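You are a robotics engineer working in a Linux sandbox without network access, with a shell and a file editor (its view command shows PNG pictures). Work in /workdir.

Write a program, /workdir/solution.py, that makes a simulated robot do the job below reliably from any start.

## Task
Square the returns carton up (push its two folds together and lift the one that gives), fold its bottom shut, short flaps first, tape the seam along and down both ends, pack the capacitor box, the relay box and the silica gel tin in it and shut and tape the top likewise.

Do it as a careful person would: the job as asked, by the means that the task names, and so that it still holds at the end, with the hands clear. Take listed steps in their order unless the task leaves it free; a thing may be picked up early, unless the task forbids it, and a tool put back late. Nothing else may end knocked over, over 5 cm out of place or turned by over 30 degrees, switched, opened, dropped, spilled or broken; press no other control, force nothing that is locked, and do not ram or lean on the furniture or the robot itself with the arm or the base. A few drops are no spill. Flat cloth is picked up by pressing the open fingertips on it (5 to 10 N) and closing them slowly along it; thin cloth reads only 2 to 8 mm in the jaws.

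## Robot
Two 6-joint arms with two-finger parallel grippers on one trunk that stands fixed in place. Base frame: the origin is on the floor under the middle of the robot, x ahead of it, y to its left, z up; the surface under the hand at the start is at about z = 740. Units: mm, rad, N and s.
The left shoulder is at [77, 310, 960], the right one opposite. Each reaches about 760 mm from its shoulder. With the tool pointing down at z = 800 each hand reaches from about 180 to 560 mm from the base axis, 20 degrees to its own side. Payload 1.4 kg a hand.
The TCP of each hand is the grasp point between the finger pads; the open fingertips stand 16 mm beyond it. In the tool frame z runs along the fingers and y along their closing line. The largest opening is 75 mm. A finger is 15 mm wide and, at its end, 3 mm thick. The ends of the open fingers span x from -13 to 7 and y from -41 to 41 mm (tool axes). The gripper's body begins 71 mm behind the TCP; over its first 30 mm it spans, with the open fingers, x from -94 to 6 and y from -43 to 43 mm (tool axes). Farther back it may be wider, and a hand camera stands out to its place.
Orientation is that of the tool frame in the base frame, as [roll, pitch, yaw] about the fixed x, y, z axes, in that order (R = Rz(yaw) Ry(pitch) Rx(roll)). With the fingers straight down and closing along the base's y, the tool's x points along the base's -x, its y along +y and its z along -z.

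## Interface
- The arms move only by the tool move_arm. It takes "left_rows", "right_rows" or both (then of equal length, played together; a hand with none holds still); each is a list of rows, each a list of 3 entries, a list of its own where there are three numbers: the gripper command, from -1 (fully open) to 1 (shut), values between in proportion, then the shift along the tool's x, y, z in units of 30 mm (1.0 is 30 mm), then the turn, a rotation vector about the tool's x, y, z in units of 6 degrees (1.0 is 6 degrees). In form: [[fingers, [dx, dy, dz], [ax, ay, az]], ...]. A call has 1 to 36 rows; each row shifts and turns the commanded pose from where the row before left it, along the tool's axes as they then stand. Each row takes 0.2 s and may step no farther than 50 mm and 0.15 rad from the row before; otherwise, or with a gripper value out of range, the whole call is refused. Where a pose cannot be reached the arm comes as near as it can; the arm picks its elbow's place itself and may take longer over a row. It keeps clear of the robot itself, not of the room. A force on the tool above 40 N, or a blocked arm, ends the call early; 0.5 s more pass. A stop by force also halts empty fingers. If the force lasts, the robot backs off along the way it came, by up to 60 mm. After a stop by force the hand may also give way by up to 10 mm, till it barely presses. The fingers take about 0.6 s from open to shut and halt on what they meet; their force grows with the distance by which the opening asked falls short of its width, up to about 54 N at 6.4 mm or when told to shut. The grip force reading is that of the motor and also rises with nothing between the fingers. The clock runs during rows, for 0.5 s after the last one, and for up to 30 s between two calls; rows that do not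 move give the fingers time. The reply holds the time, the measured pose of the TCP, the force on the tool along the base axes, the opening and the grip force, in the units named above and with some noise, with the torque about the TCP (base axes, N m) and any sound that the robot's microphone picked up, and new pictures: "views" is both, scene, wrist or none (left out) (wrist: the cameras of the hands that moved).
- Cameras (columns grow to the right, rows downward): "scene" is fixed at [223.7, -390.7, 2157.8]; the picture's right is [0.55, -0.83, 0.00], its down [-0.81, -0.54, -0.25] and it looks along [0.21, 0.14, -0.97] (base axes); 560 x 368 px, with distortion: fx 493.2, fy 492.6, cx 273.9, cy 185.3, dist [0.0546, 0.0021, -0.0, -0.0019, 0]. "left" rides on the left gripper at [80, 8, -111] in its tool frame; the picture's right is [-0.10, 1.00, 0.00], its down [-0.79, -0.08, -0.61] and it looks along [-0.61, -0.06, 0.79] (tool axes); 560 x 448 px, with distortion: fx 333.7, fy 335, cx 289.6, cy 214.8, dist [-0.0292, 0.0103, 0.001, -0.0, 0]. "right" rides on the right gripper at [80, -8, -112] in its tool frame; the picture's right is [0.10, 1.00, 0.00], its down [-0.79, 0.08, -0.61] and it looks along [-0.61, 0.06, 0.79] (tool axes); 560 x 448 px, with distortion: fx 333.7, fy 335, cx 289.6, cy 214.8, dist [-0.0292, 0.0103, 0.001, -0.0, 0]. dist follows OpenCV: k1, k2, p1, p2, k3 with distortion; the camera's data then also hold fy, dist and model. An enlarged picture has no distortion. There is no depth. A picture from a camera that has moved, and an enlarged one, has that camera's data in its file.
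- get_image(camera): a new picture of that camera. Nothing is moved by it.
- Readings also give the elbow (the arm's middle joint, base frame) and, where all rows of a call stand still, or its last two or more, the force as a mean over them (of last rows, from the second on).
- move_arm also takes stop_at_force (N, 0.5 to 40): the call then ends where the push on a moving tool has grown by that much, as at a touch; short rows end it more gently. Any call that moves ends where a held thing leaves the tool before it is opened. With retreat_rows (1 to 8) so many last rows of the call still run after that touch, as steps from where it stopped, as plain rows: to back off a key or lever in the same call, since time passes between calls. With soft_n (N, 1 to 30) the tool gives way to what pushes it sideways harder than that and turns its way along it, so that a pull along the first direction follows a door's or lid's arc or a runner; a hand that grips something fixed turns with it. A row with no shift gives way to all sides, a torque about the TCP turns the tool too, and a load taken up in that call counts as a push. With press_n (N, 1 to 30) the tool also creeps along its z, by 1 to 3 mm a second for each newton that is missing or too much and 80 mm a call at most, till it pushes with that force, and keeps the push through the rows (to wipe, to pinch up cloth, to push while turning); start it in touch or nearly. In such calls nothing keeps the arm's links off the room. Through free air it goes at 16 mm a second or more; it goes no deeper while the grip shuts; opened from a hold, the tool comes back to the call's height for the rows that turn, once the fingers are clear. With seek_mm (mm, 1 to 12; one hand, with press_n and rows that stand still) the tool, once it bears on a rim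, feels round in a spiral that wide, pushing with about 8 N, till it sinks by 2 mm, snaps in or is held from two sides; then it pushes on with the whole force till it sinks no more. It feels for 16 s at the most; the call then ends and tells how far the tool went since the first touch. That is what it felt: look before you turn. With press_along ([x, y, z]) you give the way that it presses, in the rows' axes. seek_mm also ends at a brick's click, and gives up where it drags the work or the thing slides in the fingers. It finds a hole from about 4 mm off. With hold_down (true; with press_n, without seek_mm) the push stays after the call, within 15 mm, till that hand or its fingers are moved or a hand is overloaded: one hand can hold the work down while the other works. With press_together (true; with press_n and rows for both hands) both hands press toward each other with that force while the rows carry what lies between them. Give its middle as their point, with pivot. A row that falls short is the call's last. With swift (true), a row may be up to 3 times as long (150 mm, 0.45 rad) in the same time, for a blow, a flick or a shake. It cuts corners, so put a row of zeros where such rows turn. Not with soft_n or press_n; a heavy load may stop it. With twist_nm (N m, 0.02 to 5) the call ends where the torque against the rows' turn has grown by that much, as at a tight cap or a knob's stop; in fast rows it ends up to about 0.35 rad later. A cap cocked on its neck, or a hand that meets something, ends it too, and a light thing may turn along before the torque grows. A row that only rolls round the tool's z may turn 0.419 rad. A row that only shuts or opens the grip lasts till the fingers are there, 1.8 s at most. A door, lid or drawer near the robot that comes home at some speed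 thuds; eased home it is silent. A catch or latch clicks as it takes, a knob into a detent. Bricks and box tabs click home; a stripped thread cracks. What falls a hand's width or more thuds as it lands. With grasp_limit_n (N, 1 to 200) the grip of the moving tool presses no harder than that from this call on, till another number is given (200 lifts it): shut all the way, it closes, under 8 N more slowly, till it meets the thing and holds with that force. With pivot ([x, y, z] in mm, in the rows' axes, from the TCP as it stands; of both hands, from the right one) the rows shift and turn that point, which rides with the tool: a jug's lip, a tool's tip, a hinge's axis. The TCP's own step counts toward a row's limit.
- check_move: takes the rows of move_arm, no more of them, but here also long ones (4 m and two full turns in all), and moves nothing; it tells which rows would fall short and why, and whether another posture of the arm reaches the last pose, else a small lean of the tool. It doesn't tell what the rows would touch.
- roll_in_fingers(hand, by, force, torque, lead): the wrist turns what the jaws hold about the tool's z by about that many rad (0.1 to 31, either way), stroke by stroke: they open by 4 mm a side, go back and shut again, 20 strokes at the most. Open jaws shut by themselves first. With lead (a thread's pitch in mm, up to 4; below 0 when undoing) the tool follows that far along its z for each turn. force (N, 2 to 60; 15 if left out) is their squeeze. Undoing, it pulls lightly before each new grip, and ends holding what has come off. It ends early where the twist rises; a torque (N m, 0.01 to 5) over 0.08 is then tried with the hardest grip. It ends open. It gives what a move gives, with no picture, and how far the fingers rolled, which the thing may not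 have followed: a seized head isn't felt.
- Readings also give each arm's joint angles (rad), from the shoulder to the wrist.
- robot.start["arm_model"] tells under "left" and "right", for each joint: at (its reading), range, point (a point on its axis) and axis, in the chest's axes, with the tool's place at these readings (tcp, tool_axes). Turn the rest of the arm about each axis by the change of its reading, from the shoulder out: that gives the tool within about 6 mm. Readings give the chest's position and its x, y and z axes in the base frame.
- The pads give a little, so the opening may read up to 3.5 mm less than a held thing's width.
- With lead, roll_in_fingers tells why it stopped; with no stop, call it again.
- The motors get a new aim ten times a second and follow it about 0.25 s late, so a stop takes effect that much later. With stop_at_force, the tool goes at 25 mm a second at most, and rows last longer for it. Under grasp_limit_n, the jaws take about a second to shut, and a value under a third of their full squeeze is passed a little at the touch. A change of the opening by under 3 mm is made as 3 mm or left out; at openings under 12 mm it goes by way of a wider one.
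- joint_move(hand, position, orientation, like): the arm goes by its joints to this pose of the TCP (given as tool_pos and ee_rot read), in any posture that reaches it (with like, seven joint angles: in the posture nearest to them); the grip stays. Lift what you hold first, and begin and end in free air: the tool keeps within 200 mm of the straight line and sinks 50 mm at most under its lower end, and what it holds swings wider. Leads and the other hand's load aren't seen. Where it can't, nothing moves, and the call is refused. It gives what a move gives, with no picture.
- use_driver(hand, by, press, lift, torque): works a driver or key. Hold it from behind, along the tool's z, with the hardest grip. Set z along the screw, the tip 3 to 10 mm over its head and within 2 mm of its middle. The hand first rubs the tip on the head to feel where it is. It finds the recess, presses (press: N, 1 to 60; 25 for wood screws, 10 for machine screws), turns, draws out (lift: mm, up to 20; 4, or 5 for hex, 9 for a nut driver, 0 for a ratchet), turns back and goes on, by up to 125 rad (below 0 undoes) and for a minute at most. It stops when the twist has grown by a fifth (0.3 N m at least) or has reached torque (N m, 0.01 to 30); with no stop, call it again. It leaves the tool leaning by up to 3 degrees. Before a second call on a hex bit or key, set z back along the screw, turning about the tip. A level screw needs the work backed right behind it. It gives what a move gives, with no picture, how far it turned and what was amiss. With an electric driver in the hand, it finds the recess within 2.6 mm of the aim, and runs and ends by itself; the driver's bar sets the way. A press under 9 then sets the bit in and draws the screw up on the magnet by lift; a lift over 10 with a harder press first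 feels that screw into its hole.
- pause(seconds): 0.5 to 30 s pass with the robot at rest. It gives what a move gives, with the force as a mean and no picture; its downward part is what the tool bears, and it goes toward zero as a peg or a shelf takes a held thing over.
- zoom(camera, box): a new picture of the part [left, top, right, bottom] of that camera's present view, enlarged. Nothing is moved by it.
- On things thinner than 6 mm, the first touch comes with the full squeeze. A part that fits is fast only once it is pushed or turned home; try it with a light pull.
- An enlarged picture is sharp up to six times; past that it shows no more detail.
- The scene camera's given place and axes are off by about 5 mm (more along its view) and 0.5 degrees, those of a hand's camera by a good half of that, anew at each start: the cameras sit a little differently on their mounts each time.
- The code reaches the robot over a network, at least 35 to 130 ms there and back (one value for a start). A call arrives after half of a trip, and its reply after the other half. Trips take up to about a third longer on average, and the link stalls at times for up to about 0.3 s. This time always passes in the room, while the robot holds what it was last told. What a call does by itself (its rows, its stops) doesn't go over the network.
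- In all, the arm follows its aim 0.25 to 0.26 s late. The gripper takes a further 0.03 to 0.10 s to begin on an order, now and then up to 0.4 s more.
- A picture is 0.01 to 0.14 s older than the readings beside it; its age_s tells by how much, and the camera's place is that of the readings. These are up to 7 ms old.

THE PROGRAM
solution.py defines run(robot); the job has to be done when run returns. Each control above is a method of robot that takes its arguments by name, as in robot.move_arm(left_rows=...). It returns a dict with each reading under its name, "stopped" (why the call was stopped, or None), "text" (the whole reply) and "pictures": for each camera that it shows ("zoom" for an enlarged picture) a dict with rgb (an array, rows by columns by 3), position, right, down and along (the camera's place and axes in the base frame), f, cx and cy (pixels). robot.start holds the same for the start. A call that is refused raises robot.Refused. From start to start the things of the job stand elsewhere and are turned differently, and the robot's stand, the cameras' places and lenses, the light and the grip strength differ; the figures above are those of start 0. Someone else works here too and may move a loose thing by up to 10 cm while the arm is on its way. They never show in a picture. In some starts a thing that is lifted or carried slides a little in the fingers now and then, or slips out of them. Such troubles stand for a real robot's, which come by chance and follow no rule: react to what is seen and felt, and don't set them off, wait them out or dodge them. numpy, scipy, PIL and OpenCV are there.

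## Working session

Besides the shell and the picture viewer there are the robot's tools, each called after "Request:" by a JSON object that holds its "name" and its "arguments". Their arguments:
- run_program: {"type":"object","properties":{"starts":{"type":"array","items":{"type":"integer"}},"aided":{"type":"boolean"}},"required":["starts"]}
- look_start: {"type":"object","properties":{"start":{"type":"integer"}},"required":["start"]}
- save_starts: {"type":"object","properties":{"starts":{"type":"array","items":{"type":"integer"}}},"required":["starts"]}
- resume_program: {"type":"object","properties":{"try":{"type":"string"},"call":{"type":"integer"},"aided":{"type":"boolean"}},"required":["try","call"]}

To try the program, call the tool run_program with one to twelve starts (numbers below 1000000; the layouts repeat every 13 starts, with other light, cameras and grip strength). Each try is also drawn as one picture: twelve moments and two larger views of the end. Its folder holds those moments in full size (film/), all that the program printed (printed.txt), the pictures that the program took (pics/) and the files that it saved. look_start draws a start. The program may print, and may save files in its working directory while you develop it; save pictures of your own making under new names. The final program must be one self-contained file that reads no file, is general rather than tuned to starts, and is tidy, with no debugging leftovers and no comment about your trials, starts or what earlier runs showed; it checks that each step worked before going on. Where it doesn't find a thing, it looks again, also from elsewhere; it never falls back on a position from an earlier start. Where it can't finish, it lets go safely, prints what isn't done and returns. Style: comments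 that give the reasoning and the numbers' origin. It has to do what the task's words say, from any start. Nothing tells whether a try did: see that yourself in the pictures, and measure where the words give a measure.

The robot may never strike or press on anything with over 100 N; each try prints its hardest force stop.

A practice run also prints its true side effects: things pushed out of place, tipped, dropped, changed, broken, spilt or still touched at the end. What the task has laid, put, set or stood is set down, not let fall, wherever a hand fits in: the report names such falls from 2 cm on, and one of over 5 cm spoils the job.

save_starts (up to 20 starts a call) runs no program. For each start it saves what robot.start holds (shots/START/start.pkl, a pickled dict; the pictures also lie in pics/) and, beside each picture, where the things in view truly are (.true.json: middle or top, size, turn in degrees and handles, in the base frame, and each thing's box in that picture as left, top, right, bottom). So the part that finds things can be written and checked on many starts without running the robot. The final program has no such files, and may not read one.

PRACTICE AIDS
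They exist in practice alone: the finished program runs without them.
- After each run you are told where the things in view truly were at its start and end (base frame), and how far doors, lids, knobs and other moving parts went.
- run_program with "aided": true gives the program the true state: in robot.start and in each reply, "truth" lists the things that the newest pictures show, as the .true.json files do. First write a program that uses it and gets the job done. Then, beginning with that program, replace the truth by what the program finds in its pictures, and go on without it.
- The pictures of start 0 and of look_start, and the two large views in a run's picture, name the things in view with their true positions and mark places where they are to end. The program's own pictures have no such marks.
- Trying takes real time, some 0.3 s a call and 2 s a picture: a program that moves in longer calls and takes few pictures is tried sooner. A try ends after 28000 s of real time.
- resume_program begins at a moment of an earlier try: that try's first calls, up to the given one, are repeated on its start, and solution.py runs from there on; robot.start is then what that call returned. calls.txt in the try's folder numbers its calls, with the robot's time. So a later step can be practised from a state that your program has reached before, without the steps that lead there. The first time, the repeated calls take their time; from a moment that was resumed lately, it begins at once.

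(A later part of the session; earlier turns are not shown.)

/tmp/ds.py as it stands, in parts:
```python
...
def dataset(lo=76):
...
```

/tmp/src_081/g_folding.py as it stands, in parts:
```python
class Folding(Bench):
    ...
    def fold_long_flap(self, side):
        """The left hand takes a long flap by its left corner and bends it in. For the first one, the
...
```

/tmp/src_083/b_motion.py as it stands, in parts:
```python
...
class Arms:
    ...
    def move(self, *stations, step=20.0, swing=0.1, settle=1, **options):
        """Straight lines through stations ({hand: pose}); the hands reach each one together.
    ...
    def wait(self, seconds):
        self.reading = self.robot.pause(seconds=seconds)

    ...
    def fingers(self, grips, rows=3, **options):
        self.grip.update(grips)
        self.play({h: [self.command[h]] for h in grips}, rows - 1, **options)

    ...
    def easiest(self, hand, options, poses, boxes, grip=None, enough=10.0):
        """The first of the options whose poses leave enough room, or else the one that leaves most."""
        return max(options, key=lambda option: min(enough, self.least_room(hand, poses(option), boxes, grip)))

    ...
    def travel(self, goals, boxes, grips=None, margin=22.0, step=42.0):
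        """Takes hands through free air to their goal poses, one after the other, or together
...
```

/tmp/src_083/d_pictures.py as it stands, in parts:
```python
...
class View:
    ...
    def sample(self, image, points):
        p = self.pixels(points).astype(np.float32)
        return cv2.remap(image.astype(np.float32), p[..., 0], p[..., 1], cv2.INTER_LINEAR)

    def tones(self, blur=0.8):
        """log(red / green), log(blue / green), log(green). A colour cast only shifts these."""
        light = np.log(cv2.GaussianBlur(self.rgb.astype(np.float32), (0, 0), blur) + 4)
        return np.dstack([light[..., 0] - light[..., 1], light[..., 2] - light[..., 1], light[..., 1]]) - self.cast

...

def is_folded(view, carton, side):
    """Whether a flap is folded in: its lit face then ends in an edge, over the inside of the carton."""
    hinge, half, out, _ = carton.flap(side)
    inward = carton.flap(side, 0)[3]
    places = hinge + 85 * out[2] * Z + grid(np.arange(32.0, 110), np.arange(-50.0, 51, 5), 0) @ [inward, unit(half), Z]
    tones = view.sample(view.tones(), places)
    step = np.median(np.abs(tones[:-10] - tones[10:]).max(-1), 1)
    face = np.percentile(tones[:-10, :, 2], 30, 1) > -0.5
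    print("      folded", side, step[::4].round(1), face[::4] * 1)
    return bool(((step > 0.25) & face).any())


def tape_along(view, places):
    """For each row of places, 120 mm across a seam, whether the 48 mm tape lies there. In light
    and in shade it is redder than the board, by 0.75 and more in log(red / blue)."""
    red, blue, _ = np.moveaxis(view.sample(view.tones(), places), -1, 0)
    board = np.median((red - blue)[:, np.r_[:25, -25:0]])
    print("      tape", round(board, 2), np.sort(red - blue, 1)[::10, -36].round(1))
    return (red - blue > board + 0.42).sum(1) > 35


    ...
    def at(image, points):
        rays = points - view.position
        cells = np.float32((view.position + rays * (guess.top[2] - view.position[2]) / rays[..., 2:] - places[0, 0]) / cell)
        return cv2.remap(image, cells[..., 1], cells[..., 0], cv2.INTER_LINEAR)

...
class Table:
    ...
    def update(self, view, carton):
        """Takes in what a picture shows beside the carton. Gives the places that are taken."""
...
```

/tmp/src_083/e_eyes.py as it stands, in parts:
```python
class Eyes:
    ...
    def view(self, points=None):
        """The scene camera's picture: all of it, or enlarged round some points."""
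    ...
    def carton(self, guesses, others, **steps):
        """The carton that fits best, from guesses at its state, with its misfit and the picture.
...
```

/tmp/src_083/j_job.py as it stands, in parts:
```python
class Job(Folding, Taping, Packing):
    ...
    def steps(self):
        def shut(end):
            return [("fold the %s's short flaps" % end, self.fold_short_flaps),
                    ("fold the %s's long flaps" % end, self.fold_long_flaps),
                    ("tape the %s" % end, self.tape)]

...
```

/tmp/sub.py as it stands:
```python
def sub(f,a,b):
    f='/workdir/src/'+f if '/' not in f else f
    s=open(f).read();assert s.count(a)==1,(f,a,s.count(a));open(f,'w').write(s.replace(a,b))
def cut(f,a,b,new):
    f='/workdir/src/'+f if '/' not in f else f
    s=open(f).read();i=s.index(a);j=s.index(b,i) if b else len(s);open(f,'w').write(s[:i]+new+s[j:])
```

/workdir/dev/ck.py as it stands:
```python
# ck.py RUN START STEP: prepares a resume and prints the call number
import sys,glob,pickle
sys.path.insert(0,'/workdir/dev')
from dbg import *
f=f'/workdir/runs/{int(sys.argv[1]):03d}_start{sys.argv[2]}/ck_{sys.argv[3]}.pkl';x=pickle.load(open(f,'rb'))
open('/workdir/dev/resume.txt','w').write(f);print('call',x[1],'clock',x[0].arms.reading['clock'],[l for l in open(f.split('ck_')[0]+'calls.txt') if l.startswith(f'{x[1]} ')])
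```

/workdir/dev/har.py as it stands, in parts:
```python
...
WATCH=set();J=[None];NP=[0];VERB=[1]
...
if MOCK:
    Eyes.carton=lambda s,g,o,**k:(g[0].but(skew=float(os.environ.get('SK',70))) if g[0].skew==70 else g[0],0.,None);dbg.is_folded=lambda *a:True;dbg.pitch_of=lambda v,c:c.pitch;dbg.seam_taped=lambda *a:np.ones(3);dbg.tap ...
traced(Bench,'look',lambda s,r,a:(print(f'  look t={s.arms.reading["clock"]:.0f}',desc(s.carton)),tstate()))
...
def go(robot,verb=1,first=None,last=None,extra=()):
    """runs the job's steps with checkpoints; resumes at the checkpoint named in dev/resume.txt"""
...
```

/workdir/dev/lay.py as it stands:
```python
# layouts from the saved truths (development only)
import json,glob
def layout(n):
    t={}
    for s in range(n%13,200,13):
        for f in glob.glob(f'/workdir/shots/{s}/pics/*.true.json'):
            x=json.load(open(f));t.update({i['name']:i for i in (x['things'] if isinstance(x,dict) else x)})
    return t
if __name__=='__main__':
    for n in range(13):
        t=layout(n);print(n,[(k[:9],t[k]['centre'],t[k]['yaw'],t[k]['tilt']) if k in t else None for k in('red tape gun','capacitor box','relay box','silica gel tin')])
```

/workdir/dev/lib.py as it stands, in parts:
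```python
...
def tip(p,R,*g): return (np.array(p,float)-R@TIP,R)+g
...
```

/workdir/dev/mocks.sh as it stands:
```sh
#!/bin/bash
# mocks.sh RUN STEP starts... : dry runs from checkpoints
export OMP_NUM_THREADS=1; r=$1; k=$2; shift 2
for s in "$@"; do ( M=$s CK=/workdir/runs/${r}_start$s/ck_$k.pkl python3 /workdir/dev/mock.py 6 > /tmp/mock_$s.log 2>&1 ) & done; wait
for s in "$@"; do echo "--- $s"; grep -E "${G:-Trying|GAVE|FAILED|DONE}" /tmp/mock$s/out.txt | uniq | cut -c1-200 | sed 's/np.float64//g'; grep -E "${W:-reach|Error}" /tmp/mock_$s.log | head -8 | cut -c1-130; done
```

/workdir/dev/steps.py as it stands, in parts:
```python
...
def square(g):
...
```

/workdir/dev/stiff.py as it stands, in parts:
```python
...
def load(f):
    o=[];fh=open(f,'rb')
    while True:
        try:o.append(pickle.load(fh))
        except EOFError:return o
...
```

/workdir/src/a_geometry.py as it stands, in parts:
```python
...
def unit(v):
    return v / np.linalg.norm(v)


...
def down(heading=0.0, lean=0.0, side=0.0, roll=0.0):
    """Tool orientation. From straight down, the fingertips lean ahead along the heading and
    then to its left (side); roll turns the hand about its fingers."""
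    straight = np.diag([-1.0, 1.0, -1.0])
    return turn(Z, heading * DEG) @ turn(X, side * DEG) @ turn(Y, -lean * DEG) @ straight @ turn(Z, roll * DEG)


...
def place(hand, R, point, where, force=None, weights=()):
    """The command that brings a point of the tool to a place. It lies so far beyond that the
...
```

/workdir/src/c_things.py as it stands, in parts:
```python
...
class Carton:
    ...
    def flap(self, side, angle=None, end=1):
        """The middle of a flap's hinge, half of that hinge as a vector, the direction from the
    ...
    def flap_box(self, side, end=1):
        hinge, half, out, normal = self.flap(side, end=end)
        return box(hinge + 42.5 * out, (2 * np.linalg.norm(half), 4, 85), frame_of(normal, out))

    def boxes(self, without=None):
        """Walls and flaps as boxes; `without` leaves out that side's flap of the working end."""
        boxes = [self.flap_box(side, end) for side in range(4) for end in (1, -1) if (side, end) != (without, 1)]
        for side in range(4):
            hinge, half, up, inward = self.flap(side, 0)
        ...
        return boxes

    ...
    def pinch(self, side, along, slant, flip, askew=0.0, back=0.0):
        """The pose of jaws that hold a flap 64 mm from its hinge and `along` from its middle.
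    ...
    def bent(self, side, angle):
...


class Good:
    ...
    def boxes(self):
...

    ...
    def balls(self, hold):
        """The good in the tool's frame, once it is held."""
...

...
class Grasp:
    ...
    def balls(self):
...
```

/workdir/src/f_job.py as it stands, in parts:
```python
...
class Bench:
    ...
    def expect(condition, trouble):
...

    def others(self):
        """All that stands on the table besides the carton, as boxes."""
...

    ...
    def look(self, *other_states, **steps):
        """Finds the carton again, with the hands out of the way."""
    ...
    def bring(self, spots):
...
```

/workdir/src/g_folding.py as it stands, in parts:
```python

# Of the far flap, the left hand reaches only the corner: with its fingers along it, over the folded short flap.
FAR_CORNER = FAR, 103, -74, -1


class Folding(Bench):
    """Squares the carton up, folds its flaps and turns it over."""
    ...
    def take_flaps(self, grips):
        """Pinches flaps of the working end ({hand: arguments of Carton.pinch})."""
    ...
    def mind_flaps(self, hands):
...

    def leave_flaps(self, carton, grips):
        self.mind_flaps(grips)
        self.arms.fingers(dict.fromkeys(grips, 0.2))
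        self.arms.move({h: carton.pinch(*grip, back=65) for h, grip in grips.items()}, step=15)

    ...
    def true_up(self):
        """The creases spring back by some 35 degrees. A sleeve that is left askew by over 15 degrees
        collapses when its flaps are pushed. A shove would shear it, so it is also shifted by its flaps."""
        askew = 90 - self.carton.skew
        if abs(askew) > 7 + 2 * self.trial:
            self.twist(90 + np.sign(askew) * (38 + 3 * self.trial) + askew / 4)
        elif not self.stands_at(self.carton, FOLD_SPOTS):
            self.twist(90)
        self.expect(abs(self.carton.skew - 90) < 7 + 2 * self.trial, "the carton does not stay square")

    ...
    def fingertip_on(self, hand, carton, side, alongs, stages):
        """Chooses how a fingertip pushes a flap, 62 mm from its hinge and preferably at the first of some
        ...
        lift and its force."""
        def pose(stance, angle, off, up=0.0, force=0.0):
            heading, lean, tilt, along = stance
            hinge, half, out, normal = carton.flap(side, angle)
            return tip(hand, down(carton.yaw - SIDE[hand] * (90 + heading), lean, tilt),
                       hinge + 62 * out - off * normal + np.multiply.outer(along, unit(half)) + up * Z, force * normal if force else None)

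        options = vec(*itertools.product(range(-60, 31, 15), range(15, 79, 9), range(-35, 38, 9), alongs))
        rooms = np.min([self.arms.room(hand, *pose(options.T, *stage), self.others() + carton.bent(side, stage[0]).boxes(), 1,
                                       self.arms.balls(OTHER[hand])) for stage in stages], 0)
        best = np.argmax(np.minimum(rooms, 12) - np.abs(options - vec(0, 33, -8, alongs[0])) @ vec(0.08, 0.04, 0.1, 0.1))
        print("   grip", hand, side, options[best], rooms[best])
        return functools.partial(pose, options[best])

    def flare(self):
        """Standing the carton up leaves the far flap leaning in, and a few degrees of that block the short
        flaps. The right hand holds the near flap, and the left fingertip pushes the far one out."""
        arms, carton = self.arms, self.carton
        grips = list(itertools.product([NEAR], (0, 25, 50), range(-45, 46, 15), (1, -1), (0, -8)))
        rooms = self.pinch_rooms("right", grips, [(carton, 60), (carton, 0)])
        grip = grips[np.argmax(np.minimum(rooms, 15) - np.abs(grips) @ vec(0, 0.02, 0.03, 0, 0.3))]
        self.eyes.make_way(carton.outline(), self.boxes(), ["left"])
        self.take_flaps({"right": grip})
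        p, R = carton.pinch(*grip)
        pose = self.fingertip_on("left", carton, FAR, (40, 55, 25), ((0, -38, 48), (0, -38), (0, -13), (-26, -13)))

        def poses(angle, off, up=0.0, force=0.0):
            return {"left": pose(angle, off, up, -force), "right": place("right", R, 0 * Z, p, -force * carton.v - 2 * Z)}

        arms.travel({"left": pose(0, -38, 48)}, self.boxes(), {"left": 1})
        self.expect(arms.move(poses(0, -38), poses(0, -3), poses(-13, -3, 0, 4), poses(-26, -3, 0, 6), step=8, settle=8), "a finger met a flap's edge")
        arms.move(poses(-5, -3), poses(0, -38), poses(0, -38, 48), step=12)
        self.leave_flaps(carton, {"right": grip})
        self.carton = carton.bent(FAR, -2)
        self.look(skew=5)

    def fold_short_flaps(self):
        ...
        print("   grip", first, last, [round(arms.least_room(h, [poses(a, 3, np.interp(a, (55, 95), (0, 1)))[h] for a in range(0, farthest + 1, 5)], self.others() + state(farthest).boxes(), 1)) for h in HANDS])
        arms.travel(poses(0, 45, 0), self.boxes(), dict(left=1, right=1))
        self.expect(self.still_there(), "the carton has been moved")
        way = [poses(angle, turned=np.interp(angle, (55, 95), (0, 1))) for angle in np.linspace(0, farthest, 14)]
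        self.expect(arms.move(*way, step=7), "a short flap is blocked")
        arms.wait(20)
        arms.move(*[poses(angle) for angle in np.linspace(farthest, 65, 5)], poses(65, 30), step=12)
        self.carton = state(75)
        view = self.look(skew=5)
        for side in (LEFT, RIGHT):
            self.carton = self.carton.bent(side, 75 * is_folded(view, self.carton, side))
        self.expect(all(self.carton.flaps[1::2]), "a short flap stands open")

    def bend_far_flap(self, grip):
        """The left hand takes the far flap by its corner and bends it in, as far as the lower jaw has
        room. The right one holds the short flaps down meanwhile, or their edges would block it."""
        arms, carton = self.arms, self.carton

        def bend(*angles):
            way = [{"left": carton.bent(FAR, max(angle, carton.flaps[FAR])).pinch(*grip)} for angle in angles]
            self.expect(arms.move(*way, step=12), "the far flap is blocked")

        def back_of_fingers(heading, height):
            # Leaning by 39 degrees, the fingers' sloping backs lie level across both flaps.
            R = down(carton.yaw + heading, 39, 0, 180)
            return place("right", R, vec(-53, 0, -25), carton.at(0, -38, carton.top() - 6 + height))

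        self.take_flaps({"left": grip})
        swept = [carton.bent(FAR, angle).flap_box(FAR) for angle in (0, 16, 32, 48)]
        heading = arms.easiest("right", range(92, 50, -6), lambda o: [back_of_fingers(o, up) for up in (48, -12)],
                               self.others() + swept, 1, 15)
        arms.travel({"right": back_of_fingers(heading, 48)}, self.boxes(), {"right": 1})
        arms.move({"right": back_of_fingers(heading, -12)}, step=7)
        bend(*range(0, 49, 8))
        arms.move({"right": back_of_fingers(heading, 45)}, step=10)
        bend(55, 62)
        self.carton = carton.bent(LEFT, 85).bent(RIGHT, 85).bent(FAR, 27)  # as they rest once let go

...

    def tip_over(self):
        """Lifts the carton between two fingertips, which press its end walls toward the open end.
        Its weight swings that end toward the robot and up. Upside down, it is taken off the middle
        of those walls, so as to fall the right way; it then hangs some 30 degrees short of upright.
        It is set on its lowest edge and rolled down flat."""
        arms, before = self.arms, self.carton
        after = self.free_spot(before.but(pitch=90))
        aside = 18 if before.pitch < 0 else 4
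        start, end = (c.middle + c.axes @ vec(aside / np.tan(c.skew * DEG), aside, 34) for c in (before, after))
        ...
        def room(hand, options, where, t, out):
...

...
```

```bash
cd /workdir; export OMP_NUM_THREADS=1; cat > /tmp/fa.py <<'E'
import sys;sys.path.insert(0,'/tmp')
from ds import *
def flap_angle(view, carton, side):
    angles = np.arange(20, 91, 2)
    flaps = [carton.flap(side, angle) for angle in angles]
    edges = np.array([hinge + 85 * out + np.arange(-26, 27, 4)[:, None] * unit(half) for hinge, half, out, _ in flaps])
    face, beyond = (view.sample(view.tones(), edges + by * carton.flap(side, 0)[3]) for by in (-5, 5))
    step = np.median(np.abs(face - beyond).max(-1), 1) * (np.median(face, 1) @ vec([1, 0], [-1, 0], [0, 1]) > (0.3, -0.6)).all(-1)
    return (int(angles[step > 0.7 * step.max()].mean()) if step.max() > 0.3 else 0),step.max()
D=[d for d in dataset(78) if abs(d[4]-90)<14 and abs(d[1].skew-d[4])<8]
seen=set()
for f,c,ang,top,lw in D:
    k=(f[14:25],)+tuple(np.int32(np.array(ang)/10))
    if k in seen:continue
    seen.add(k)
    v=pickle.load(open(f,'rb'))
    r=[flap_angle(v,c,s) for s in range(4)]
    if max(ang)>15 or max(a for a,b in r)>0:print(f[14:30],np.int32(ang),[a for a,b in r],np.round([b for a,b in r],1))
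E
python3 /tmp/fa.py | sed 's/np.int64//g' | cut -c1-80
```

```text
079_start57/v015 [ 0 76  0 78] [0, 76, 0, 63] [0.  2.  0.  1.2]
079_start57/v017 [ 0 85 44 89] [0, 87, 44, 60] [0.1 2.4 2.6 2.2]
079_start57/v019 [29 88 42 87] [35, 84, 42, 63] [2.1 2.8 1.9 2.7]
079_start57/v030 [29  0 45 88] [32, 85, 46, 65] [1.4 2.8 2.6 1.8]
079_start57/v043 [10 89 45 88] [21, 79, 43, 66] [0.3 2.6 2.8 0.5]
079_start57/v046 [ 0  0 45 88] [20, 87, 42, 65] [0.5 2.9 1.7 1.9]
079_start60/v015 [ 0 73  0 78] [0, 76, 0, 72] [0.  1.8 0.  0.9]
079_start60/v017 [ 0 86 45 87] [0, 88, 45, 71] [0.  2.4 2.3 1.7]
079_start60/v019 [46 88 44 88] [50, 88, 45, 71] [1.6 2.7 2.2 1.7]
079_start60/v027 [90 90 89 90] [57, 24, 41, 0] [0.7 0.4 0.6 0. ]
079_start60/v049 [ 0 69  0 70] [40, 67, 0, 73] [0.6 0.8 0.3 0.5]
079_start60/v051 [47 86  0 88] [0, 87, 45, 69] [0.3 1.  2.7 0.8]
079_start60/v060 [50 88 53 88] [57, 87, 49, 74] [0.9 1.7 2.2 0.4]
079_start60/v068 [90 90 90 90] [57, 0, 42, 0] [0.7 0.2 0.7 0. ]
079_start62/v017 [ 0 73  0 75] [0, 80, 0, 75] [0.  1.  0.  1.8]
079_start62/v019 [ 0 88 46 86] [0, 90, 46, 76] [0.  0.9 2.7 2.3]
079_start62/v021 [46 87 44 87] [51, 88, 44, 78] [2.2 1.8 2.9 2.3]
079_start62/v029 [90 90 90 90] [54, 0, 47, 0] [0.6 0.2 0.5 0. ]
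081_start66/v038 [ 0 73  0 62] [0, 75, 0, 72] [0.  1.9 0.  1.4]
081_start66/v040 [ 0 88 31 82] [0, 90, 32, 71] [0.  2.2 2.5 2.2]
081_start66/v046 [12 84 25 84] [0, 83, 26, 82] [0.  2.3 1.9 0.9]
081_start66/v051 [ 8 83 23 84] [0, 86, 24, 69] [0.  2.4 2.2 2. ]
081_start66/v057 [ 8  0 23 85] [0, 86, 24, 69] [0.  2.2 2.1 2. ]
081_start71/v018 [ 0 75  0 75] [0, 76, 0, 58] [0.1 1.4 0.  1.5]
081_start71/v020 [ 0  0  0 75] [0, 76, 0, 58] [0.1 1.5 0.  1.5]
081_start71/v027 [ 0 89 34 83] [0, 88, 36, 59] [0.1 2.2 1.7 2.6]
081_start71/v031 [53 87 27 89] [57, 88, 28, 58] [2.4 2.6 1.9 1.8]
081_start71/v039 [50 87 31  0] [55, 88, 31, 59] [1.9 2.7 1.7 2.3]
081_start71/v042 [50 87  0 88] [55, 88, 30, 56] [1.8 2.4 1.8 2.2]
081_start71/v044 [47 87 30 88] [50, 88, 31, 62] [2.4 2.7 1.1 1.8]
081_start71/v060 [48  0  0 87] [49, 88, 34, 73] [2.5 2.4 0.6 1.7]
081_start71/v081 [ 0  0  0 87] [46, 88, 35, 63] [1.6 2.8 0.7 1.9]
081_start73/v015 [ 0  0  0 15] [21, 0, 0, 0] [0.4 0.1 0.  0. ]
081_start74/v027 [ 0  0  0 46] [0, 0, 0, 63] [0.  0.1 0.  0.8]
081_start74/v058 [ 0 12  0 37] [0, 0, 0, 39] [0. 0. 0. 1.]
081_start74/v068 [ 0 12  0 45] [0, 0, 0, 59] [0.  0.  0.  0.9]
081_start77/v015 [ 0  0  0 -7] [0, 27, 0, 0] [0.  0.3 0.  0. ]
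081_start77/v017 [ 0 76  0 75] [0, 79, 0, 80] [0.  1.4 0.  2.6]
081_start77/v019 [ 0 88 32 82] [0, 85, 34, 84] [0.  2.5 3.  2.2]
081_start77/v023 [53 87 26 89] [59, 86, 26, 77] [2.8 2.5 2.8 2.5]
082_start79/v015 [0 0 0 0] [0, 24, 0, 0] [0.  0.8 0.  0. ]
082_start79/v019 [-12   0   0   0] [0, 25, 0, 0] [0.  0.7 0.  0. ]
082_start90/v015 [ 0  0  0 -7] [0, 20, 0, 0] [0.  0.3 0.  0. ]
085_start88/v021 [ 0 73  0 75] [0, 76, 32, 63] [0.  2.2 0.4 1. ]
085_start88/v025 [ 4 88 35 84] [0, 89, 35, 62] [0.  2.5 1.5 2.2]
085_start88/v029 [ 0 89 53 87] [0, 90, 53, 64] [0.1 2.  2.3 2.4]
```

```bash
cd /workdir; export OMP_NUM_THREADS=1; python3 - <<'E'
import sys; sys.path.insert(0,'dev')
from sub import *
cut('d_pictures.py','def is_folded','def tape_along','''def flap_angle(view, carton, side):
    """How far a flap is folded in, or 0 if by under 20 degrees. In its middle, its lit
    face ends in a strong edge against the shaded inside of the carton."""
    angles = np.arange(20, 91, 2)
    flaps = [carton.flap(side, angle) for angle in angles]
    edges = np.array([hinge + 85 * out + np.arange(-26, 27, 4)[:, None] * unit(half) for hinge, half, out, _ in flaps])
    face, beyond = (view.sample(view.tones(), edges + by * carton.flap(side, 0)[3]) for by in (-5, 5))
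    red, blue, light = np.median(face, 1).T
    step = np.median(np.abs(face - beyond).max(-1), 1) * ((red - blue > 0.3) & (light > -0.6))
    print("      folded", side, step.max().round(1), angles[step.argmax()])
    return int(angles[step > 0.7 * step.max()].mean()) if step.max() > 0.33 else 0


''')
sub('g_folding.py','''

# Of the far flap, the left hand reaches only the corner: with its fingers along it, over the folded short flap.
FAR_CORNER = FAR, 103, -74, -1
''','')
sub('g_folding.py','''    def leave_flaps(self, carton, grips):
        self.mind_flaps(grips)
        self.arms.fingers(dict.fromkeys(grips, 0.2))''','''    def read_flaps(self, *sides):
        view = self.look(skew=4)
        for side in sides:
            self.carton = self.carton.bent(side, flap_angle(view, self.carton, side))

    def leave_flaps(self, carton, grips, grip=0.2):
        self.mind_flaps(grips)
        self.arms.fingers(dict.fromkeys(grips, grip))''')
sub('g_folding.py','''        view = self.look(skew=5)
        for side in (LEFT, RIGHT):
            self.carton = self.carton.bent(side, 75 * is_folded(view, self.carton, side))
        self.expect(all(self.carton.flaps[1::2]), "a short flap stands open")
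''','''        self.read_flaps(LEFT, RIGHT)
        self.expect(min(self.carton.flaps[1::2]) > 45, "a short flap stands open")
        self.carton = self.carton.bent(LEFT, 75).bent(RIGHT, 75)
''')
sub('g_folding.py','''        if abs(askew) > 7 + 2 * self.trial:''','''        if abs(askew) > 9 + 2 * self.trial:''')
sub('g_folding.py','''< 7 + 2 * self.trial, "the carton does not stay square")''','''< 9 + 2 * self.trial, "the carton does not stay square")''')
cut('g_folding.py','    def bend_far_flap','    def tip_over','''    def fold_long_flap(self, side):
        """The left hand takes a long flap by its corner, with the fingers along it, and bends it in. For the
        first one, the right hand holds the short flaps down meanwhile, or their edges would block it.
        From 62 degrees on the lower jaw would meet the wall, and a push no longer slides the light carton.
        So the right fingertip takes over and holds the flap flat; let go, it rests at about 50 degrees."""
        if self.trial:
            self.read_flaps(side)
        if self.carton.flaps[side] > 44:
            return
        self.bring(FOLD_SPOTS)
        arms, carton, s = self.arms, self.carton, 1 if side == FAR else -1
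        grip, held = (side, 103 * s, -74 * s, -s), carton.bent(LEFT, 88).bent(RIGHT, 88).bent(side, 62)

        def bend(*angles):
            way = [{"left": carton.bent(side, max(angle, carton.flaps[side])).pinch(*grip)} for angle in angles]
            self.expect(arms.move(*way, step=12), "a long flap is blocked")

        def back_of_fingers(heading, height):
            # Leaning by 39 degrees, the fingers' sloping backs lie level across both flaps.
            R = down(carton.yaw + heading, 39, 0, 180)
            return place("right", R, vec(-53, 0, -25), carton.at(0, -38, carton.top() - 6 + height))

        self.take_flaps({"left": grip})
        if side == FAR and carton.flaps[FAR] < 25:
            swept = [carton.bent(FAR, angle).flap_box(FAR) for angle in (0, 16, 32, 48)]
            heading = arms.easiest("right", range(92, 50, -6), lambda o: [back_of_fingers(o, up) for up in (48, -12)],
                                   self.others() + swept, 1, 15)
            arms.travel({"right": back_of_fingers(heading, 48)}, self.boxes(), {"right": 1})
            arms.move({"right": back_of_fingers(heading, -12)}, step=7)
            bend(*range(0, 49, 8))
            arms.move({"right": back_of_fingers(heading, 45)}, step=10)
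        else:
            bend(*range(0, 49, 8))
        bend(55, 62)
        self.carton = held.bent(side, 27)
        pose = self.fingertip_on("right", held, side, (-25 * s, -5 * s), ((62, 40), (62, 13), (90, 13), (90, 13, 60)))
        arms.travel({"right": pose(62, 40)}, self.others() + held.boxes(), {"right": 1})
        arms.move({"right": pose(62, 3, force=3)}, step=8)
        self.leave_flaps(held, {"left": grip}, 0.5)
        arms.move(*[{"right": pose(angle, 3, force=force)} for angle, force in ((70, 5), (80, 6), (90, 9))], step=5, settle=2)
        arms.wait(12)
        arms.move({"right": pose(70, 3)}, {"right": pose(50, 30)}, step=10)
        self.carton = held.bent(side, 52)
        self.read_flaps(side)
        self.expect(self.carton.flaps[side] > 44 - 3 * self.trial, "a long flap stands open")

''')
cut('g_folding.py','        def pose(stance, angle, off, up=0.0, force=0.0):','    def flare','''        def pose(stance, angle, off, up=0.0, force=0.0):
            heading, lean, tilt, along = stance
            hinge, half, out, normal = carton.flap(side, angle)
            return tip(hand, down(carton.yaw + heading, lean, tilt),
                       hinge + 62 * out - off * normal + np.multiply.outer(along, unit(half)) + up * Z, force * normal if force else None)

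        options = vec(*itertools.product(range(-120, 106, 15), range(-3, 79, 9), range(-36, 37, 9), alongs))
        rooms = np.min([self.arms.room(hand, *pose(options.T, *stage), self.others() + carton.bent(side, stage[0]).boxes(), 1,
                                       self.arms.balls(OTHER[hand])) for stage in stages], 0)
        # The flat side of a finger holds on the board, whereas its narrow edge slips.
        edgewise = np.abs(pose(options.T, 0, 0)[1][:, :, 0] @ carton.flap(side, stages[1][0])[3])
        best = np.argmax(np.minimum(rooms, 12) - 8 * edgewise - 0.1 * np.abs(options[:, 3] - alongs[0]))
        print("   grip", hand, side, options[best], rooms[best], edgewise[best])
        return functools.partial(pose, options[best])

''')
sub('j_job.py','''                    ("fold the %s's long flaps" % end, self.fold_long_flaps),
''','''                    ("fold the %s's far flap" % end, lambda: self.fold_long_flap(FAR)),
                    ("fold the %s's near flap" % end, lambda: self.fold_long_flap(NEAR)),
''')
E
sed -i "s/dbg.is_folded=lambda \*a:True/dbg.flap_angle=lambda v,c,s:c.flaps[s]/; /if '\/081_' in f and k0>5:k0-=1/d" dev/har.py
sed -i 's/mock.py 6 /mock.py ${LAST:-6} /' dev/mocks.sh
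G='grip|WARN|Trying|GAVE|FAILED' dev/mocks.sh 083 4 88 96 2>&1 | head -40
```

```text
--- 88
   grip left 2 [-60.  60.  18.  40.] 13.800143879024176 0.018237254218789554
   grip {'left': array([ 0., 10., 40.]), 'right': array([ 0., 20., 20.])} {'left': array([60., 20., 30.]), 'right': array([90., 10., 30.])} [7, 10]
   grip right 2 [ 90.  -3. -36. -25.] 15.089174671174327 0.022942573156522122
--- 96
   grip left 2 [-60.  60.  18.  40.] 17.819849991645025 0.01823725421878972
   grip {'left': array([ 0., 10., 40.]), 'right': array([ 0., 20., 20.])} {'left': array([75., 20., 30.]), 'right': array([90., 10., 30.])} [8, 10]
   grip right 2 [-90.  -3.  36. -25.] 15.089174671174131 0.022942573156522275
```

```bash
cd /workdir; export OMP_NUM_THREADS=1; python3 - <<'E'
import sys; sys.path.insert(0,'dev')
from sub import *
sub('g_folding.py','''        edgewise = np.abs(pose(options.T, 0, 0)[1][:, :, 0] @ carton.flap(side, stages[1][0])[3])
        best = np.argmax(np.minimum(rooms, 12) - 8 * edgewise - 0.1 * np.abs(options[:, 3] - alongs[0]))
        print("   grip", hand, side, options[best], rooms[best], edgewise[best])''','''        edgewise, _, square = np.abs(carton.flap(side, stages[1][0])[3] @ pose(options.T, 0, 0)[1]).T
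        best = np.argmax(np.minimum(rooms, 12) - 8 * edgewise + 6 * square - 0.1 * np.abs(options[:, 3] - alongs[0]))
        print("   grip", hand, side, options[best], rooms[best].round(), edgewise[best].round(2), square[best].round(2))''')
E
cat dev/mock.py | tail -8; G='grip|WARN|Trying|GAVE|FAILED|==' dev/mocks.sh 083 4 88 2>&1 | head -40
```

```text
    a=sys.argv[1:]
    try:m.run(Mock(int(a[0]),*([int(a[1]),float(a[2])] if len(a)>1 else [])))
    finally:
        sys.stdout=sys.__stdout__;L=open('out.txt').read().split('\n');last=''
        for l in L:
            if l.startswith(('WARN','COLL','!')):print(l.replace('np.float64','')[:120],'  after',last[:20])
            elif not l.startswith('   S'):last=l
        print('mock end',L[-3][:30] if len(L)>2 else '')
--- 88
== 4 fold the bottom's short flaps call=82 t=200 real=0 cpu=0
   grip left 2 [-60.  60.  18.  40.] 14.0 0.02 0.57
   grip {'left': array([ 0., 10., 40.]), 'right': array([ 0., 20., 20.])} {'left': array([60., 20., 30.]), 'right': array([90., 10., 30.])} [7, 10]
== 5 fold the bottom's far flap call=97 t=245 real=5 cpu=5
   grip right 2 [-90.  -3.   9. -25.] 11.0 0.04 0.8
```

```bash
cd /workdir; export OMP_NUM_THREADS=1; cat > solution.py <<'E'
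import sys; sys.path.insert(0,'/workdir/dev')
from har import *
def run(robot):
    WATCH.update(['twist','flare','fold_short_flaps','bend','fold_long_flap','tape','tip_over','put_good','take_good']);go(robot,last=7)
E
G='grip|WARN|Trying|GAVE|FAILED|==' dev/mocks.sh 085 5 88 2>&1 | head -40; python3 dev/ck.py 085 88 5
```

```text
--- 88
== 5 fold the bottom's far flap call=121 t=316 real=0 cpu=0
   grip right 2 [-90.  -3.  18. -25.] 30.0 0.04 0.69
== 6 fold the bottom's near flap call=137 t=356 real=6 cpu=6
   grip right 0 [-30.  24.  18.  25.] 38.0 0.0 1.0
== 7 tape the bottom call=150 t=384 real=9 cpu=10
WARN hits right -3 ball 40 row 6 of 7
WARN hits right -3 ball 40 row 0 of 1
WARN hits right -5 ball 40 row 6 of 7
WARN hits right -5 ball 40 row 0 of 1
call 121 clock 316.5 ['121 317.3 s check_move\n']
```

Request:
{"name": "resume_program", "arguments": {"try": "085_start88", "call": 121, "aided": true}}

```text
start 88: the program ran to its end; ended at 1050 s after 366 calls; force stops 0; side effects: none; picture: runs/086_start88/film.png
truly, at the start (base frame, mm): returns carton middle [425.0, -95.0, 742.0], turned -68.0 degrees; capacitor box middle [579.0, 131.0, 769.0], turned 138.0 degrees; returns carton inside top [383.0, -112.0, 828.0], turned -68.0 degrees; relay box middle [448.0, 200.0, 766.0], turned -92.0 degrees; silica gel tin middle [369.0, 128.0, 771.0], turned -112.0 degrees; returns carton left bottom flap middle [328.0, -96.0, 749.0], turned to 0.0 degrees (shut 90.0, open 0.0); returns carton front bottom flap middle [337.0, -130.0, 742.0], turned to 0.0 degrees (shut 90.0, open 0.0); returns carton left wall middle [412.0, -63.0, 749.0], turned to 2.0 degrees (shut 90.0, open 0.0); returns carton back bottom flap middle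 [400.0, -288.0, 752.0], turned to 0.0 degrees (shut 90.0, open 0.0); returns carton back wall middle [487.0, -253.0, 752.0], turned to 178.0 degrees (shut 90.0, open 0.0); returns carton left top flap middle [495.0, -30.0, 749.0], turned to 0.0 degrees (shut 90.0, open 0.0); returns carton front top flap middle [512.0, -61.0, 742.0], turned to 0.0 degrees (shut 90.0, open 0.0); returns carton back top flap middle [574.0, -219.0, 752.0], turned to 0.0 degrees (shut 90.0, open 0.0); returns board middle [446.0, 200.0, 744.0], turned -92.0 degrees
truly, at the end (base frame, mm): returns carton middle [381.0, -235.0, 876.0], turned -52.0 degrees; capacitor box middle [579.0, 131.0, 769.0], turned 138.0 degrees; returns carton inside top [449.0, -182.0, 921.0], turned -52.0 degrees; relay box middle [448.0, 200.0, 766.0], turned -92.0 degrees; silica gel tin middle [369.0, 128.0, 771.0], turned -112.0 degrees; red tape gun middle [603.0, -545.0, 769.0], turned 112.0 degrees; returns board middle [446.0, 200.0, 744.0], turned -92.0 degrees; returns carton right bottom flap middle [498.0, -244.0, 925.0], turned to 87.6 degrees (shut 90.0, open 0.0); returns carton left wall middle [375.0, -86.0, 876.0], turned to 89.4 degrees (shut 90.0, open 0.0); returns carton right top flap middle [525.0, -278.0, 787.0], turned to -0.0 degrees (shut 90.0, open 0.0); returns carton left bottom flap middle [401.0, -120.0, 925.0], turned to 87.9 degrees (shut 90.0, open 0.0); returns carton back bottom flap middle [493.0, -149.0, 956.0], turned to 48.5 degrees (shut 90.0, open 0.0); returns carton front bottom flap middle [408.0, -214.0, 953.0], turned to 53.1 degrees (shut 90.0, open 0.0); returns carton back wall middle [518.0, -129.0, 876.0], turned to 90.6 degrees (shut 90.0, open 0.0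); returns carton left top flap middle [375.0, -86.0, 787.0], turned to 0.6 degrees (shut 90.0, open 0.0); returns carton front top flap middle [381.0, -235.0, 783.0], turned to 0.9 degrees (shut 90.0, open 0.0)
truly, parts that move: returns carton left bottom flap turns from 90 (shut) to 0 (open) degrees: 0 at the start, -18.6 to 123.5 on the way, 87.9 at the end; returns carton front bottom flap turns from 90 (shut) to 0 (open) degrees: 0 at the start, -10.7 to 90.3 on the way, 53.1 at the end; returns carton left wall turns from 90 (shut) to 0 (open) degrees: 2 at the start, 2 to 126.2 on the way, 89.4 at the end; returns carton back bottom flap turns from 90 (shut) to 0 (open) degrees: 0 at the start, -6.2 to 83.2 on the way, 48.5 at the end; returns carton back wall turns from 90 (shut) to 0 (open) degrees: 178 at the start, 53.8 to 178 on the way, 90.6 at the end; returns carton left top flap turns from 90 (shut) to 0 (open) degrees: 0 at the start, 0 to 0.7 on the way, 0.6 at the end; returns carton front top flap turns from 90 (shut) to 0 (open) degrees: 0 at the start, -0.8 to 7 on the way, 0.9 at the end; returns carton back top flap turns from 90 (shut) to 0 (open) degrees: 0 at the start, -1.9 to 7.8 on the way, 1.3 at the end
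```

```bash
cd /workdir; cat > dev/v.sh <<'E'
#!/bin/bash
# v.sh RUN_startS FROMSTEP TOSTEP [exclude]: compact log
awk -v a=$2 -v b=$3 '/^== /{s=$2} s>=a&&s<=b' /workdir/runs/$1/out.txt | grep -vE "fit v|back_off|slide:|^ck |^resumed${4:+|$4}" | sed -E 's/np.float64//g; s/ +/ /g; s/\[ /[/g; s/\.( |\])/\1/g; s/array//g' | cut -c1-150
E
chmod +x dev/v.sh; dev/v.sh 086_start88 5 7 | head -110
```

```text
== 5 fold the bottom's far flap call=121 t=316 real=0 cpu=0
 take_flaps:124 t=324 | l [532 -108 989] e=[-2 1 0] F=[-2 1 0] w=56.4
 take_flaps:125 t=327 | l [533 -109 988] e=[-1 1 -1] F=[-3 2 0] w=2.7
 fold_long_flap:349 t=339 | r [431 -139 915] e=[3 0 4] F=[0 -1 4]
 T [364 -206 876] y4 t90 mid=[451 -203] LBF=97 LW=88 RBF=99
 bend:336 t=342 | l [483 -114 967] e=[-3 1 -2] F=[1 1 1] w=2.7
 T KBF=48 [362 -206 876] y5 t89 mid=[449 -202] LBF=98 LW=88 RBF=100
 fold_long_flap:351 t=345 | r [428 -139 967] e=[1 1 0] F=[0 0 -1]
 T KBF=48 [362 -207 876] y5 t89 mid=[449 -203] LBF=85 LW=88 RBF=89
 bend:336 t=346 | l [474 -116 956] e=[-3 -1 0] F=[0 0 2] w=2.7
 T KBF=62 [361 -208 876] y5 t88 mid=[448 -204] LBF=87 LW=88 RBF=89
 grip right 2 [-90 -3 18 -25] 30.0 0.04 0.69
 fold_long_flap:358 t=353 | r [488 -227 955] e=[2 1 1] F=[0 0 0]
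 T KBF=62 [361 -208 876] y5 t88 mid=[448 -204] LBF=87 LW=88 RBF=89
 leave_flaps:138 t=354 | l [476 -116 957] e=[-2 0 1] F=[0 0 2] w=18.7
 leave_flaps:139 t=356 | l [454 -56 966] e=[-1 -1 1] F=[1 -2 -1] w=18.7
 fold_long_flap:360 t=359 | r [501 -228 934] e=[25 6 14] F=[3 1 7]
 T KBF=44 [326 -170 876] y10 t90 mid=[412 -158] LBF=84 LW=88 RBF=89
 fold_long_flap:362 t=374 | r [516 -223 989] e=[0 0 -1] F=[-2 -1 -1]
 T KBF=44 [318 -162 876] y6 t90 mid=[405 -156] LBF=84 LW=88 RBF=89
 look t=381 C(445,-130,y10,p90,s87)
 T KBF=33 [354 -139 876] y9 t90 mid=[440 -129] LBF=82 LW=88 RBF=88
 folded 2 1.7 34
Trying to fold the bottom's far flap: a long flap stands open.
 let_go:41 t=383 | l [390 211 1035] e=[2 -1 -2] F=[0 -1 -1] w=33.7
 look t=388 C(445,-130,y9,p90,s88)
 T KBF=33 [354 -139 876] y9 t90 mid=[440 -129] LBF=82 LW=88 RBF=88
 look t=392 C(445,-130,y9,p90,s87)
 T KBF=33 [354 -139 876] y9 t90 mid=[440 -129] LBF=82 LW=88 RBF=88
 folded 2 1.7 32
 shove C(450,-190,y5,p90,s87) -> C(450,-190,y5,p90,s87) [(([-124., 0., 151]), ([0.8, 0 , -0.6])), (([124., 0., 151]), ([-0.7, 0.4, -0.6]))]
 look t=416 C(449,-192,y7,p90,s87)
 T KBF=33 [358 -197 876] y6 t90 mid=[445 -191] LBF=82 LW=88 RBF=88
 take_flaps:124 t=424 | l [491 -103 979] e=[-1 1 0] F=[-2 1 0] w=56.4
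 take_flaps:125 t=427 | l [492 -103 979] e=[0 0 0] F=[1 0 0] w=2.7
 bend:336 t=430 | l [481 -103 969] e=[0 2 0] F=[1 0 0] w=2.7
 T KBF=50 [364 -194 877] y6 t88 mid=[451 -188] LBF=85 LW=88 RBF=89
 bend:336 t=432 | l [470 -106 958] e=[-1 0 1] F=[-1 2 3] w=2.7
 T KBF=62 [362 -195 876] y5 t88 mid=[449 -191] LBF=87 LW=88 RBF=89
 grip right 2 [-90 -3 18 -25] 30.0 0.04 0.69
 fold_long_flap:358 t=440 | r [485 -217 956] e=[4 2 1] F=[2 2 3]
 T KBF=63 [362 -195 876] y6 t88 mid=[449 -189] LBF=87 LW=88 RBF=89
 leave_flaps:138 t=442 | l [472 -106 959] e=[1 0 3] F=[1 0 1] w=18.7
 leave_flaps:139 t=444 | l [449 -46 967] e=[0 -1 2] F=[1 -2 0] w=18.7
 fold_long_flap:360 t=447 | r [492 -220 931] e=[21 5 11] F=[3 1 5]
 T KBF=43 [316 -151 876] y7 t90 mid=[403 -144] LBF=84 LW=88 RBF=89
 fold_long_flap:362 t=462 | r [512 -214 989] e=[0 0 0] F=[-3 -2 -2]
 T KBF=43 [310 -144 876] y4 t90 mid=[397 -141] LBF=84 LW=88 RBF=89
 look t=468 C(432,-115,y6,p90,s87)
 T KBF=34 [340 -119 876] y5 t90 mid=[427 -115] LBF=83 LW=88 RBF=88
 folded 2 1.8 34
Trying to fold the bottom's far flap: a long flap stands open.
 let_go:41 t=471 | l [389 212 1035] e=[1 0 -2] F=[-1 0 0] w=33.7
 look t=475 C(432,-115,y6,p90,s87)
 T KBF=34 [340 -119 876] y5 t90 mid=[427 -115] LBF=83 LW=88 RBF=88
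 look t=479 C(432,-115,y6,p90,s87)
 T KBF=34 [340 -119 876] y5 t90 mid=[427 -115] LBF=83 LW=88 RBF=88
 folded 2 1.8 34
 shove C(450,-190,y5,p90,s87) -> C(450,-190,y5,p90,s87) [(([-124., 0., 151]), ([0.8, 0 , -0.6])), (([124., 0., 151]), ([-0.7, 0.4, -0.6]))]
 look t=504 C(450,-191,y7,p90,s87)
 T KBF=34 [358 -197 876] y7 t90 mid=[445 -190] LBF=83 LW=88 RBF=88
 take_flaps:124 t=512 | l [491 -103 978] e=[-1 0 0] F=[0 2 1] w=56.4
 take_flaps:125 t=515 | l [492 -103 978] e=[0 0 -1] F=[-1 1 0] w=2.7
 bend:336 t=518 | l [480 -104 969] e=[0 0 0] F=[-2 1 0] w=2.7
 T KBF=49 [364 -195 876] y6 t88 mid=[451 -189] LBF=85 LW=88 RBF=89
 bend:336 t=519 | l [471 -105 958] e=[-1 0 2] F=[1 -1 3] w=2.7
 T KBF=62 [362 -195 877] y6 t87 mid=[449 -189] LBF=87 LW=88 RBF=89
 grip right 2 [-90 -3 18 -25] 30.0 0.04 0.69
 fold_long_flap:358 t=529 | r [486 -216 956] e=[4 2 1] F=[2 2 2]
 T KBF=62 [362 -195 876] y6 t88 mid=[449 -189] LBF=87 LW=88 RBF=89
 leave_flaps:138 t=531 | l [471 -105 957] e=[0 0 1] F=[2 -1 -1] w=18.7
 leave_flaps:139 t=533 | l [449 -46 968] e=[1 0 3] F=[3 -3 -2] w=18.7
 fold_long_flap:360 t=536 | r [495 -218 932] e=[23 7 12] F=[3 1 7]
 T KBF=43 [320 -161 876] y9 t90 mid=[406 -151] LBF=84 LW=88 RBF=89
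 fold_long_flap:362 t=551 | r [512 -212 988] e=[0 1 -2] F=[-2 0 -1]
 T KBF=43 [313 -153 876] y5 t90 mid=[400 -149] LBF=84 LW=88 RBF=89
 look t=557 C(431,-127,y6,p90,s87)
 T KBF=34 [339 -132 876] y6 t90 mid=[426 -126] LBF=83 LW=88 RBF=88
 folded 2 1.7 34
Trying to fold the bottom's far flap: a long flap stands open.
 let_go:41 t=560 | l [388 213 1036] e=[0 1 -1] F=[1 -1 1] w=33.7
 look t=564 C(431,-128,y6,p90,s87)
 T KBF=34 [339 -132 876] y6 t90 mid=[426 -126] LBF=83 LW=88 RBF=88
 look t=568 C(431,-128,y7,p90,s87)
 T KBF=34 [339 -132 876] y6 t90 mid=[426 -126] LBF=83 LW=88 RBF=88
 folded 2 1.8 34
 shove C(450,-190,y5,p90,s87) -> C(450,-190,y5,p90,s87) [(([-124., 0., 151]), ([0.8, 0 , -0.6])), (([124., 0., 151]), ([-0.7, 0.4, -0.6]))]
 look t=593 C(450,-192,y7,p90,s87)
 T KBF=34 [358 -197 876] y6 t90 mid=[445 -191] LBF=83 LW=88 RBF=89
 take_flaps:124 t=601 | l [491 -104 978] e=[0 0 0] F=[-1 2 1] w=55.8
 take_flaps:125 t=604 | l [491 -104 978] e=[0 0 -1] F=[0 1 0] w=2.7
 bend:336 t=607 | l [479 -105 968] e=[0 1 -1] F=[1 0 1] w=2.7
 T KBF=49 [362 -194 877] y6 t88 mid=[449 -188] LBF=85 LW=88 RBF=89
 bend:336 t=609 | l [470 -106 957] e=[-1 0 1] F=[0 -1 2] w=2.7
 T KBF=62 [360 -194 877] y5 t88 mid=[447 -190] LBF=87 LW=88 RBF=89
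 grip right 2 [-90 -3 18 -25] 30.0 0.04 0.69
 fold_long_flap:358 t=618 | r [484 -218 955] e=[3 1 1] F=[3 0 3]
 T KBF=63 [360 -194 876] y5 t88 mid=[447 -190] LBF=87 LW=88 RBF=89
 leave_flaps:138 t=619 | l [471 -106 957] e=[0 1 1] F=[1 1 1] w=18.7
 leave_flaps:139 t=621 | l [448 -46 968] e=[1 0 4] F=[2 -1 0] w=18.7
 fold_long_flap:360 t=624 | r [491 -219 930] e=[19 6 10] F=[1 1 5]
 T KBF=42 [316 -157 876] y6 t90 mid=[403 -151] LBF=84 LW=88 RBF=89
 fold_long_flap:362 t=639 | r [512 -213 989] e=[1 1 -1] F=[-2 0 -2]
 T KBF=42 [310 -150 876] y3 t90 mid=[397 -149] LBF=84 LW=88 RBF=89
 look t=646 C(425,-125,y3,p90,s86)
 T KBF=34 [333 -126 876] y3 t90 mid=[420 -125] LBF=83 LW=88 RBF=89
 folded 2 1.8 34
Trying to fold the bottom's far flap: a long flap stands open.
 let_go:41 t=648 | l [389 213 1036] e=[1 1 -1] F=[0 0 -1] w=33.7
 look t=652 C(424,-126,y3,p90,s88)
```

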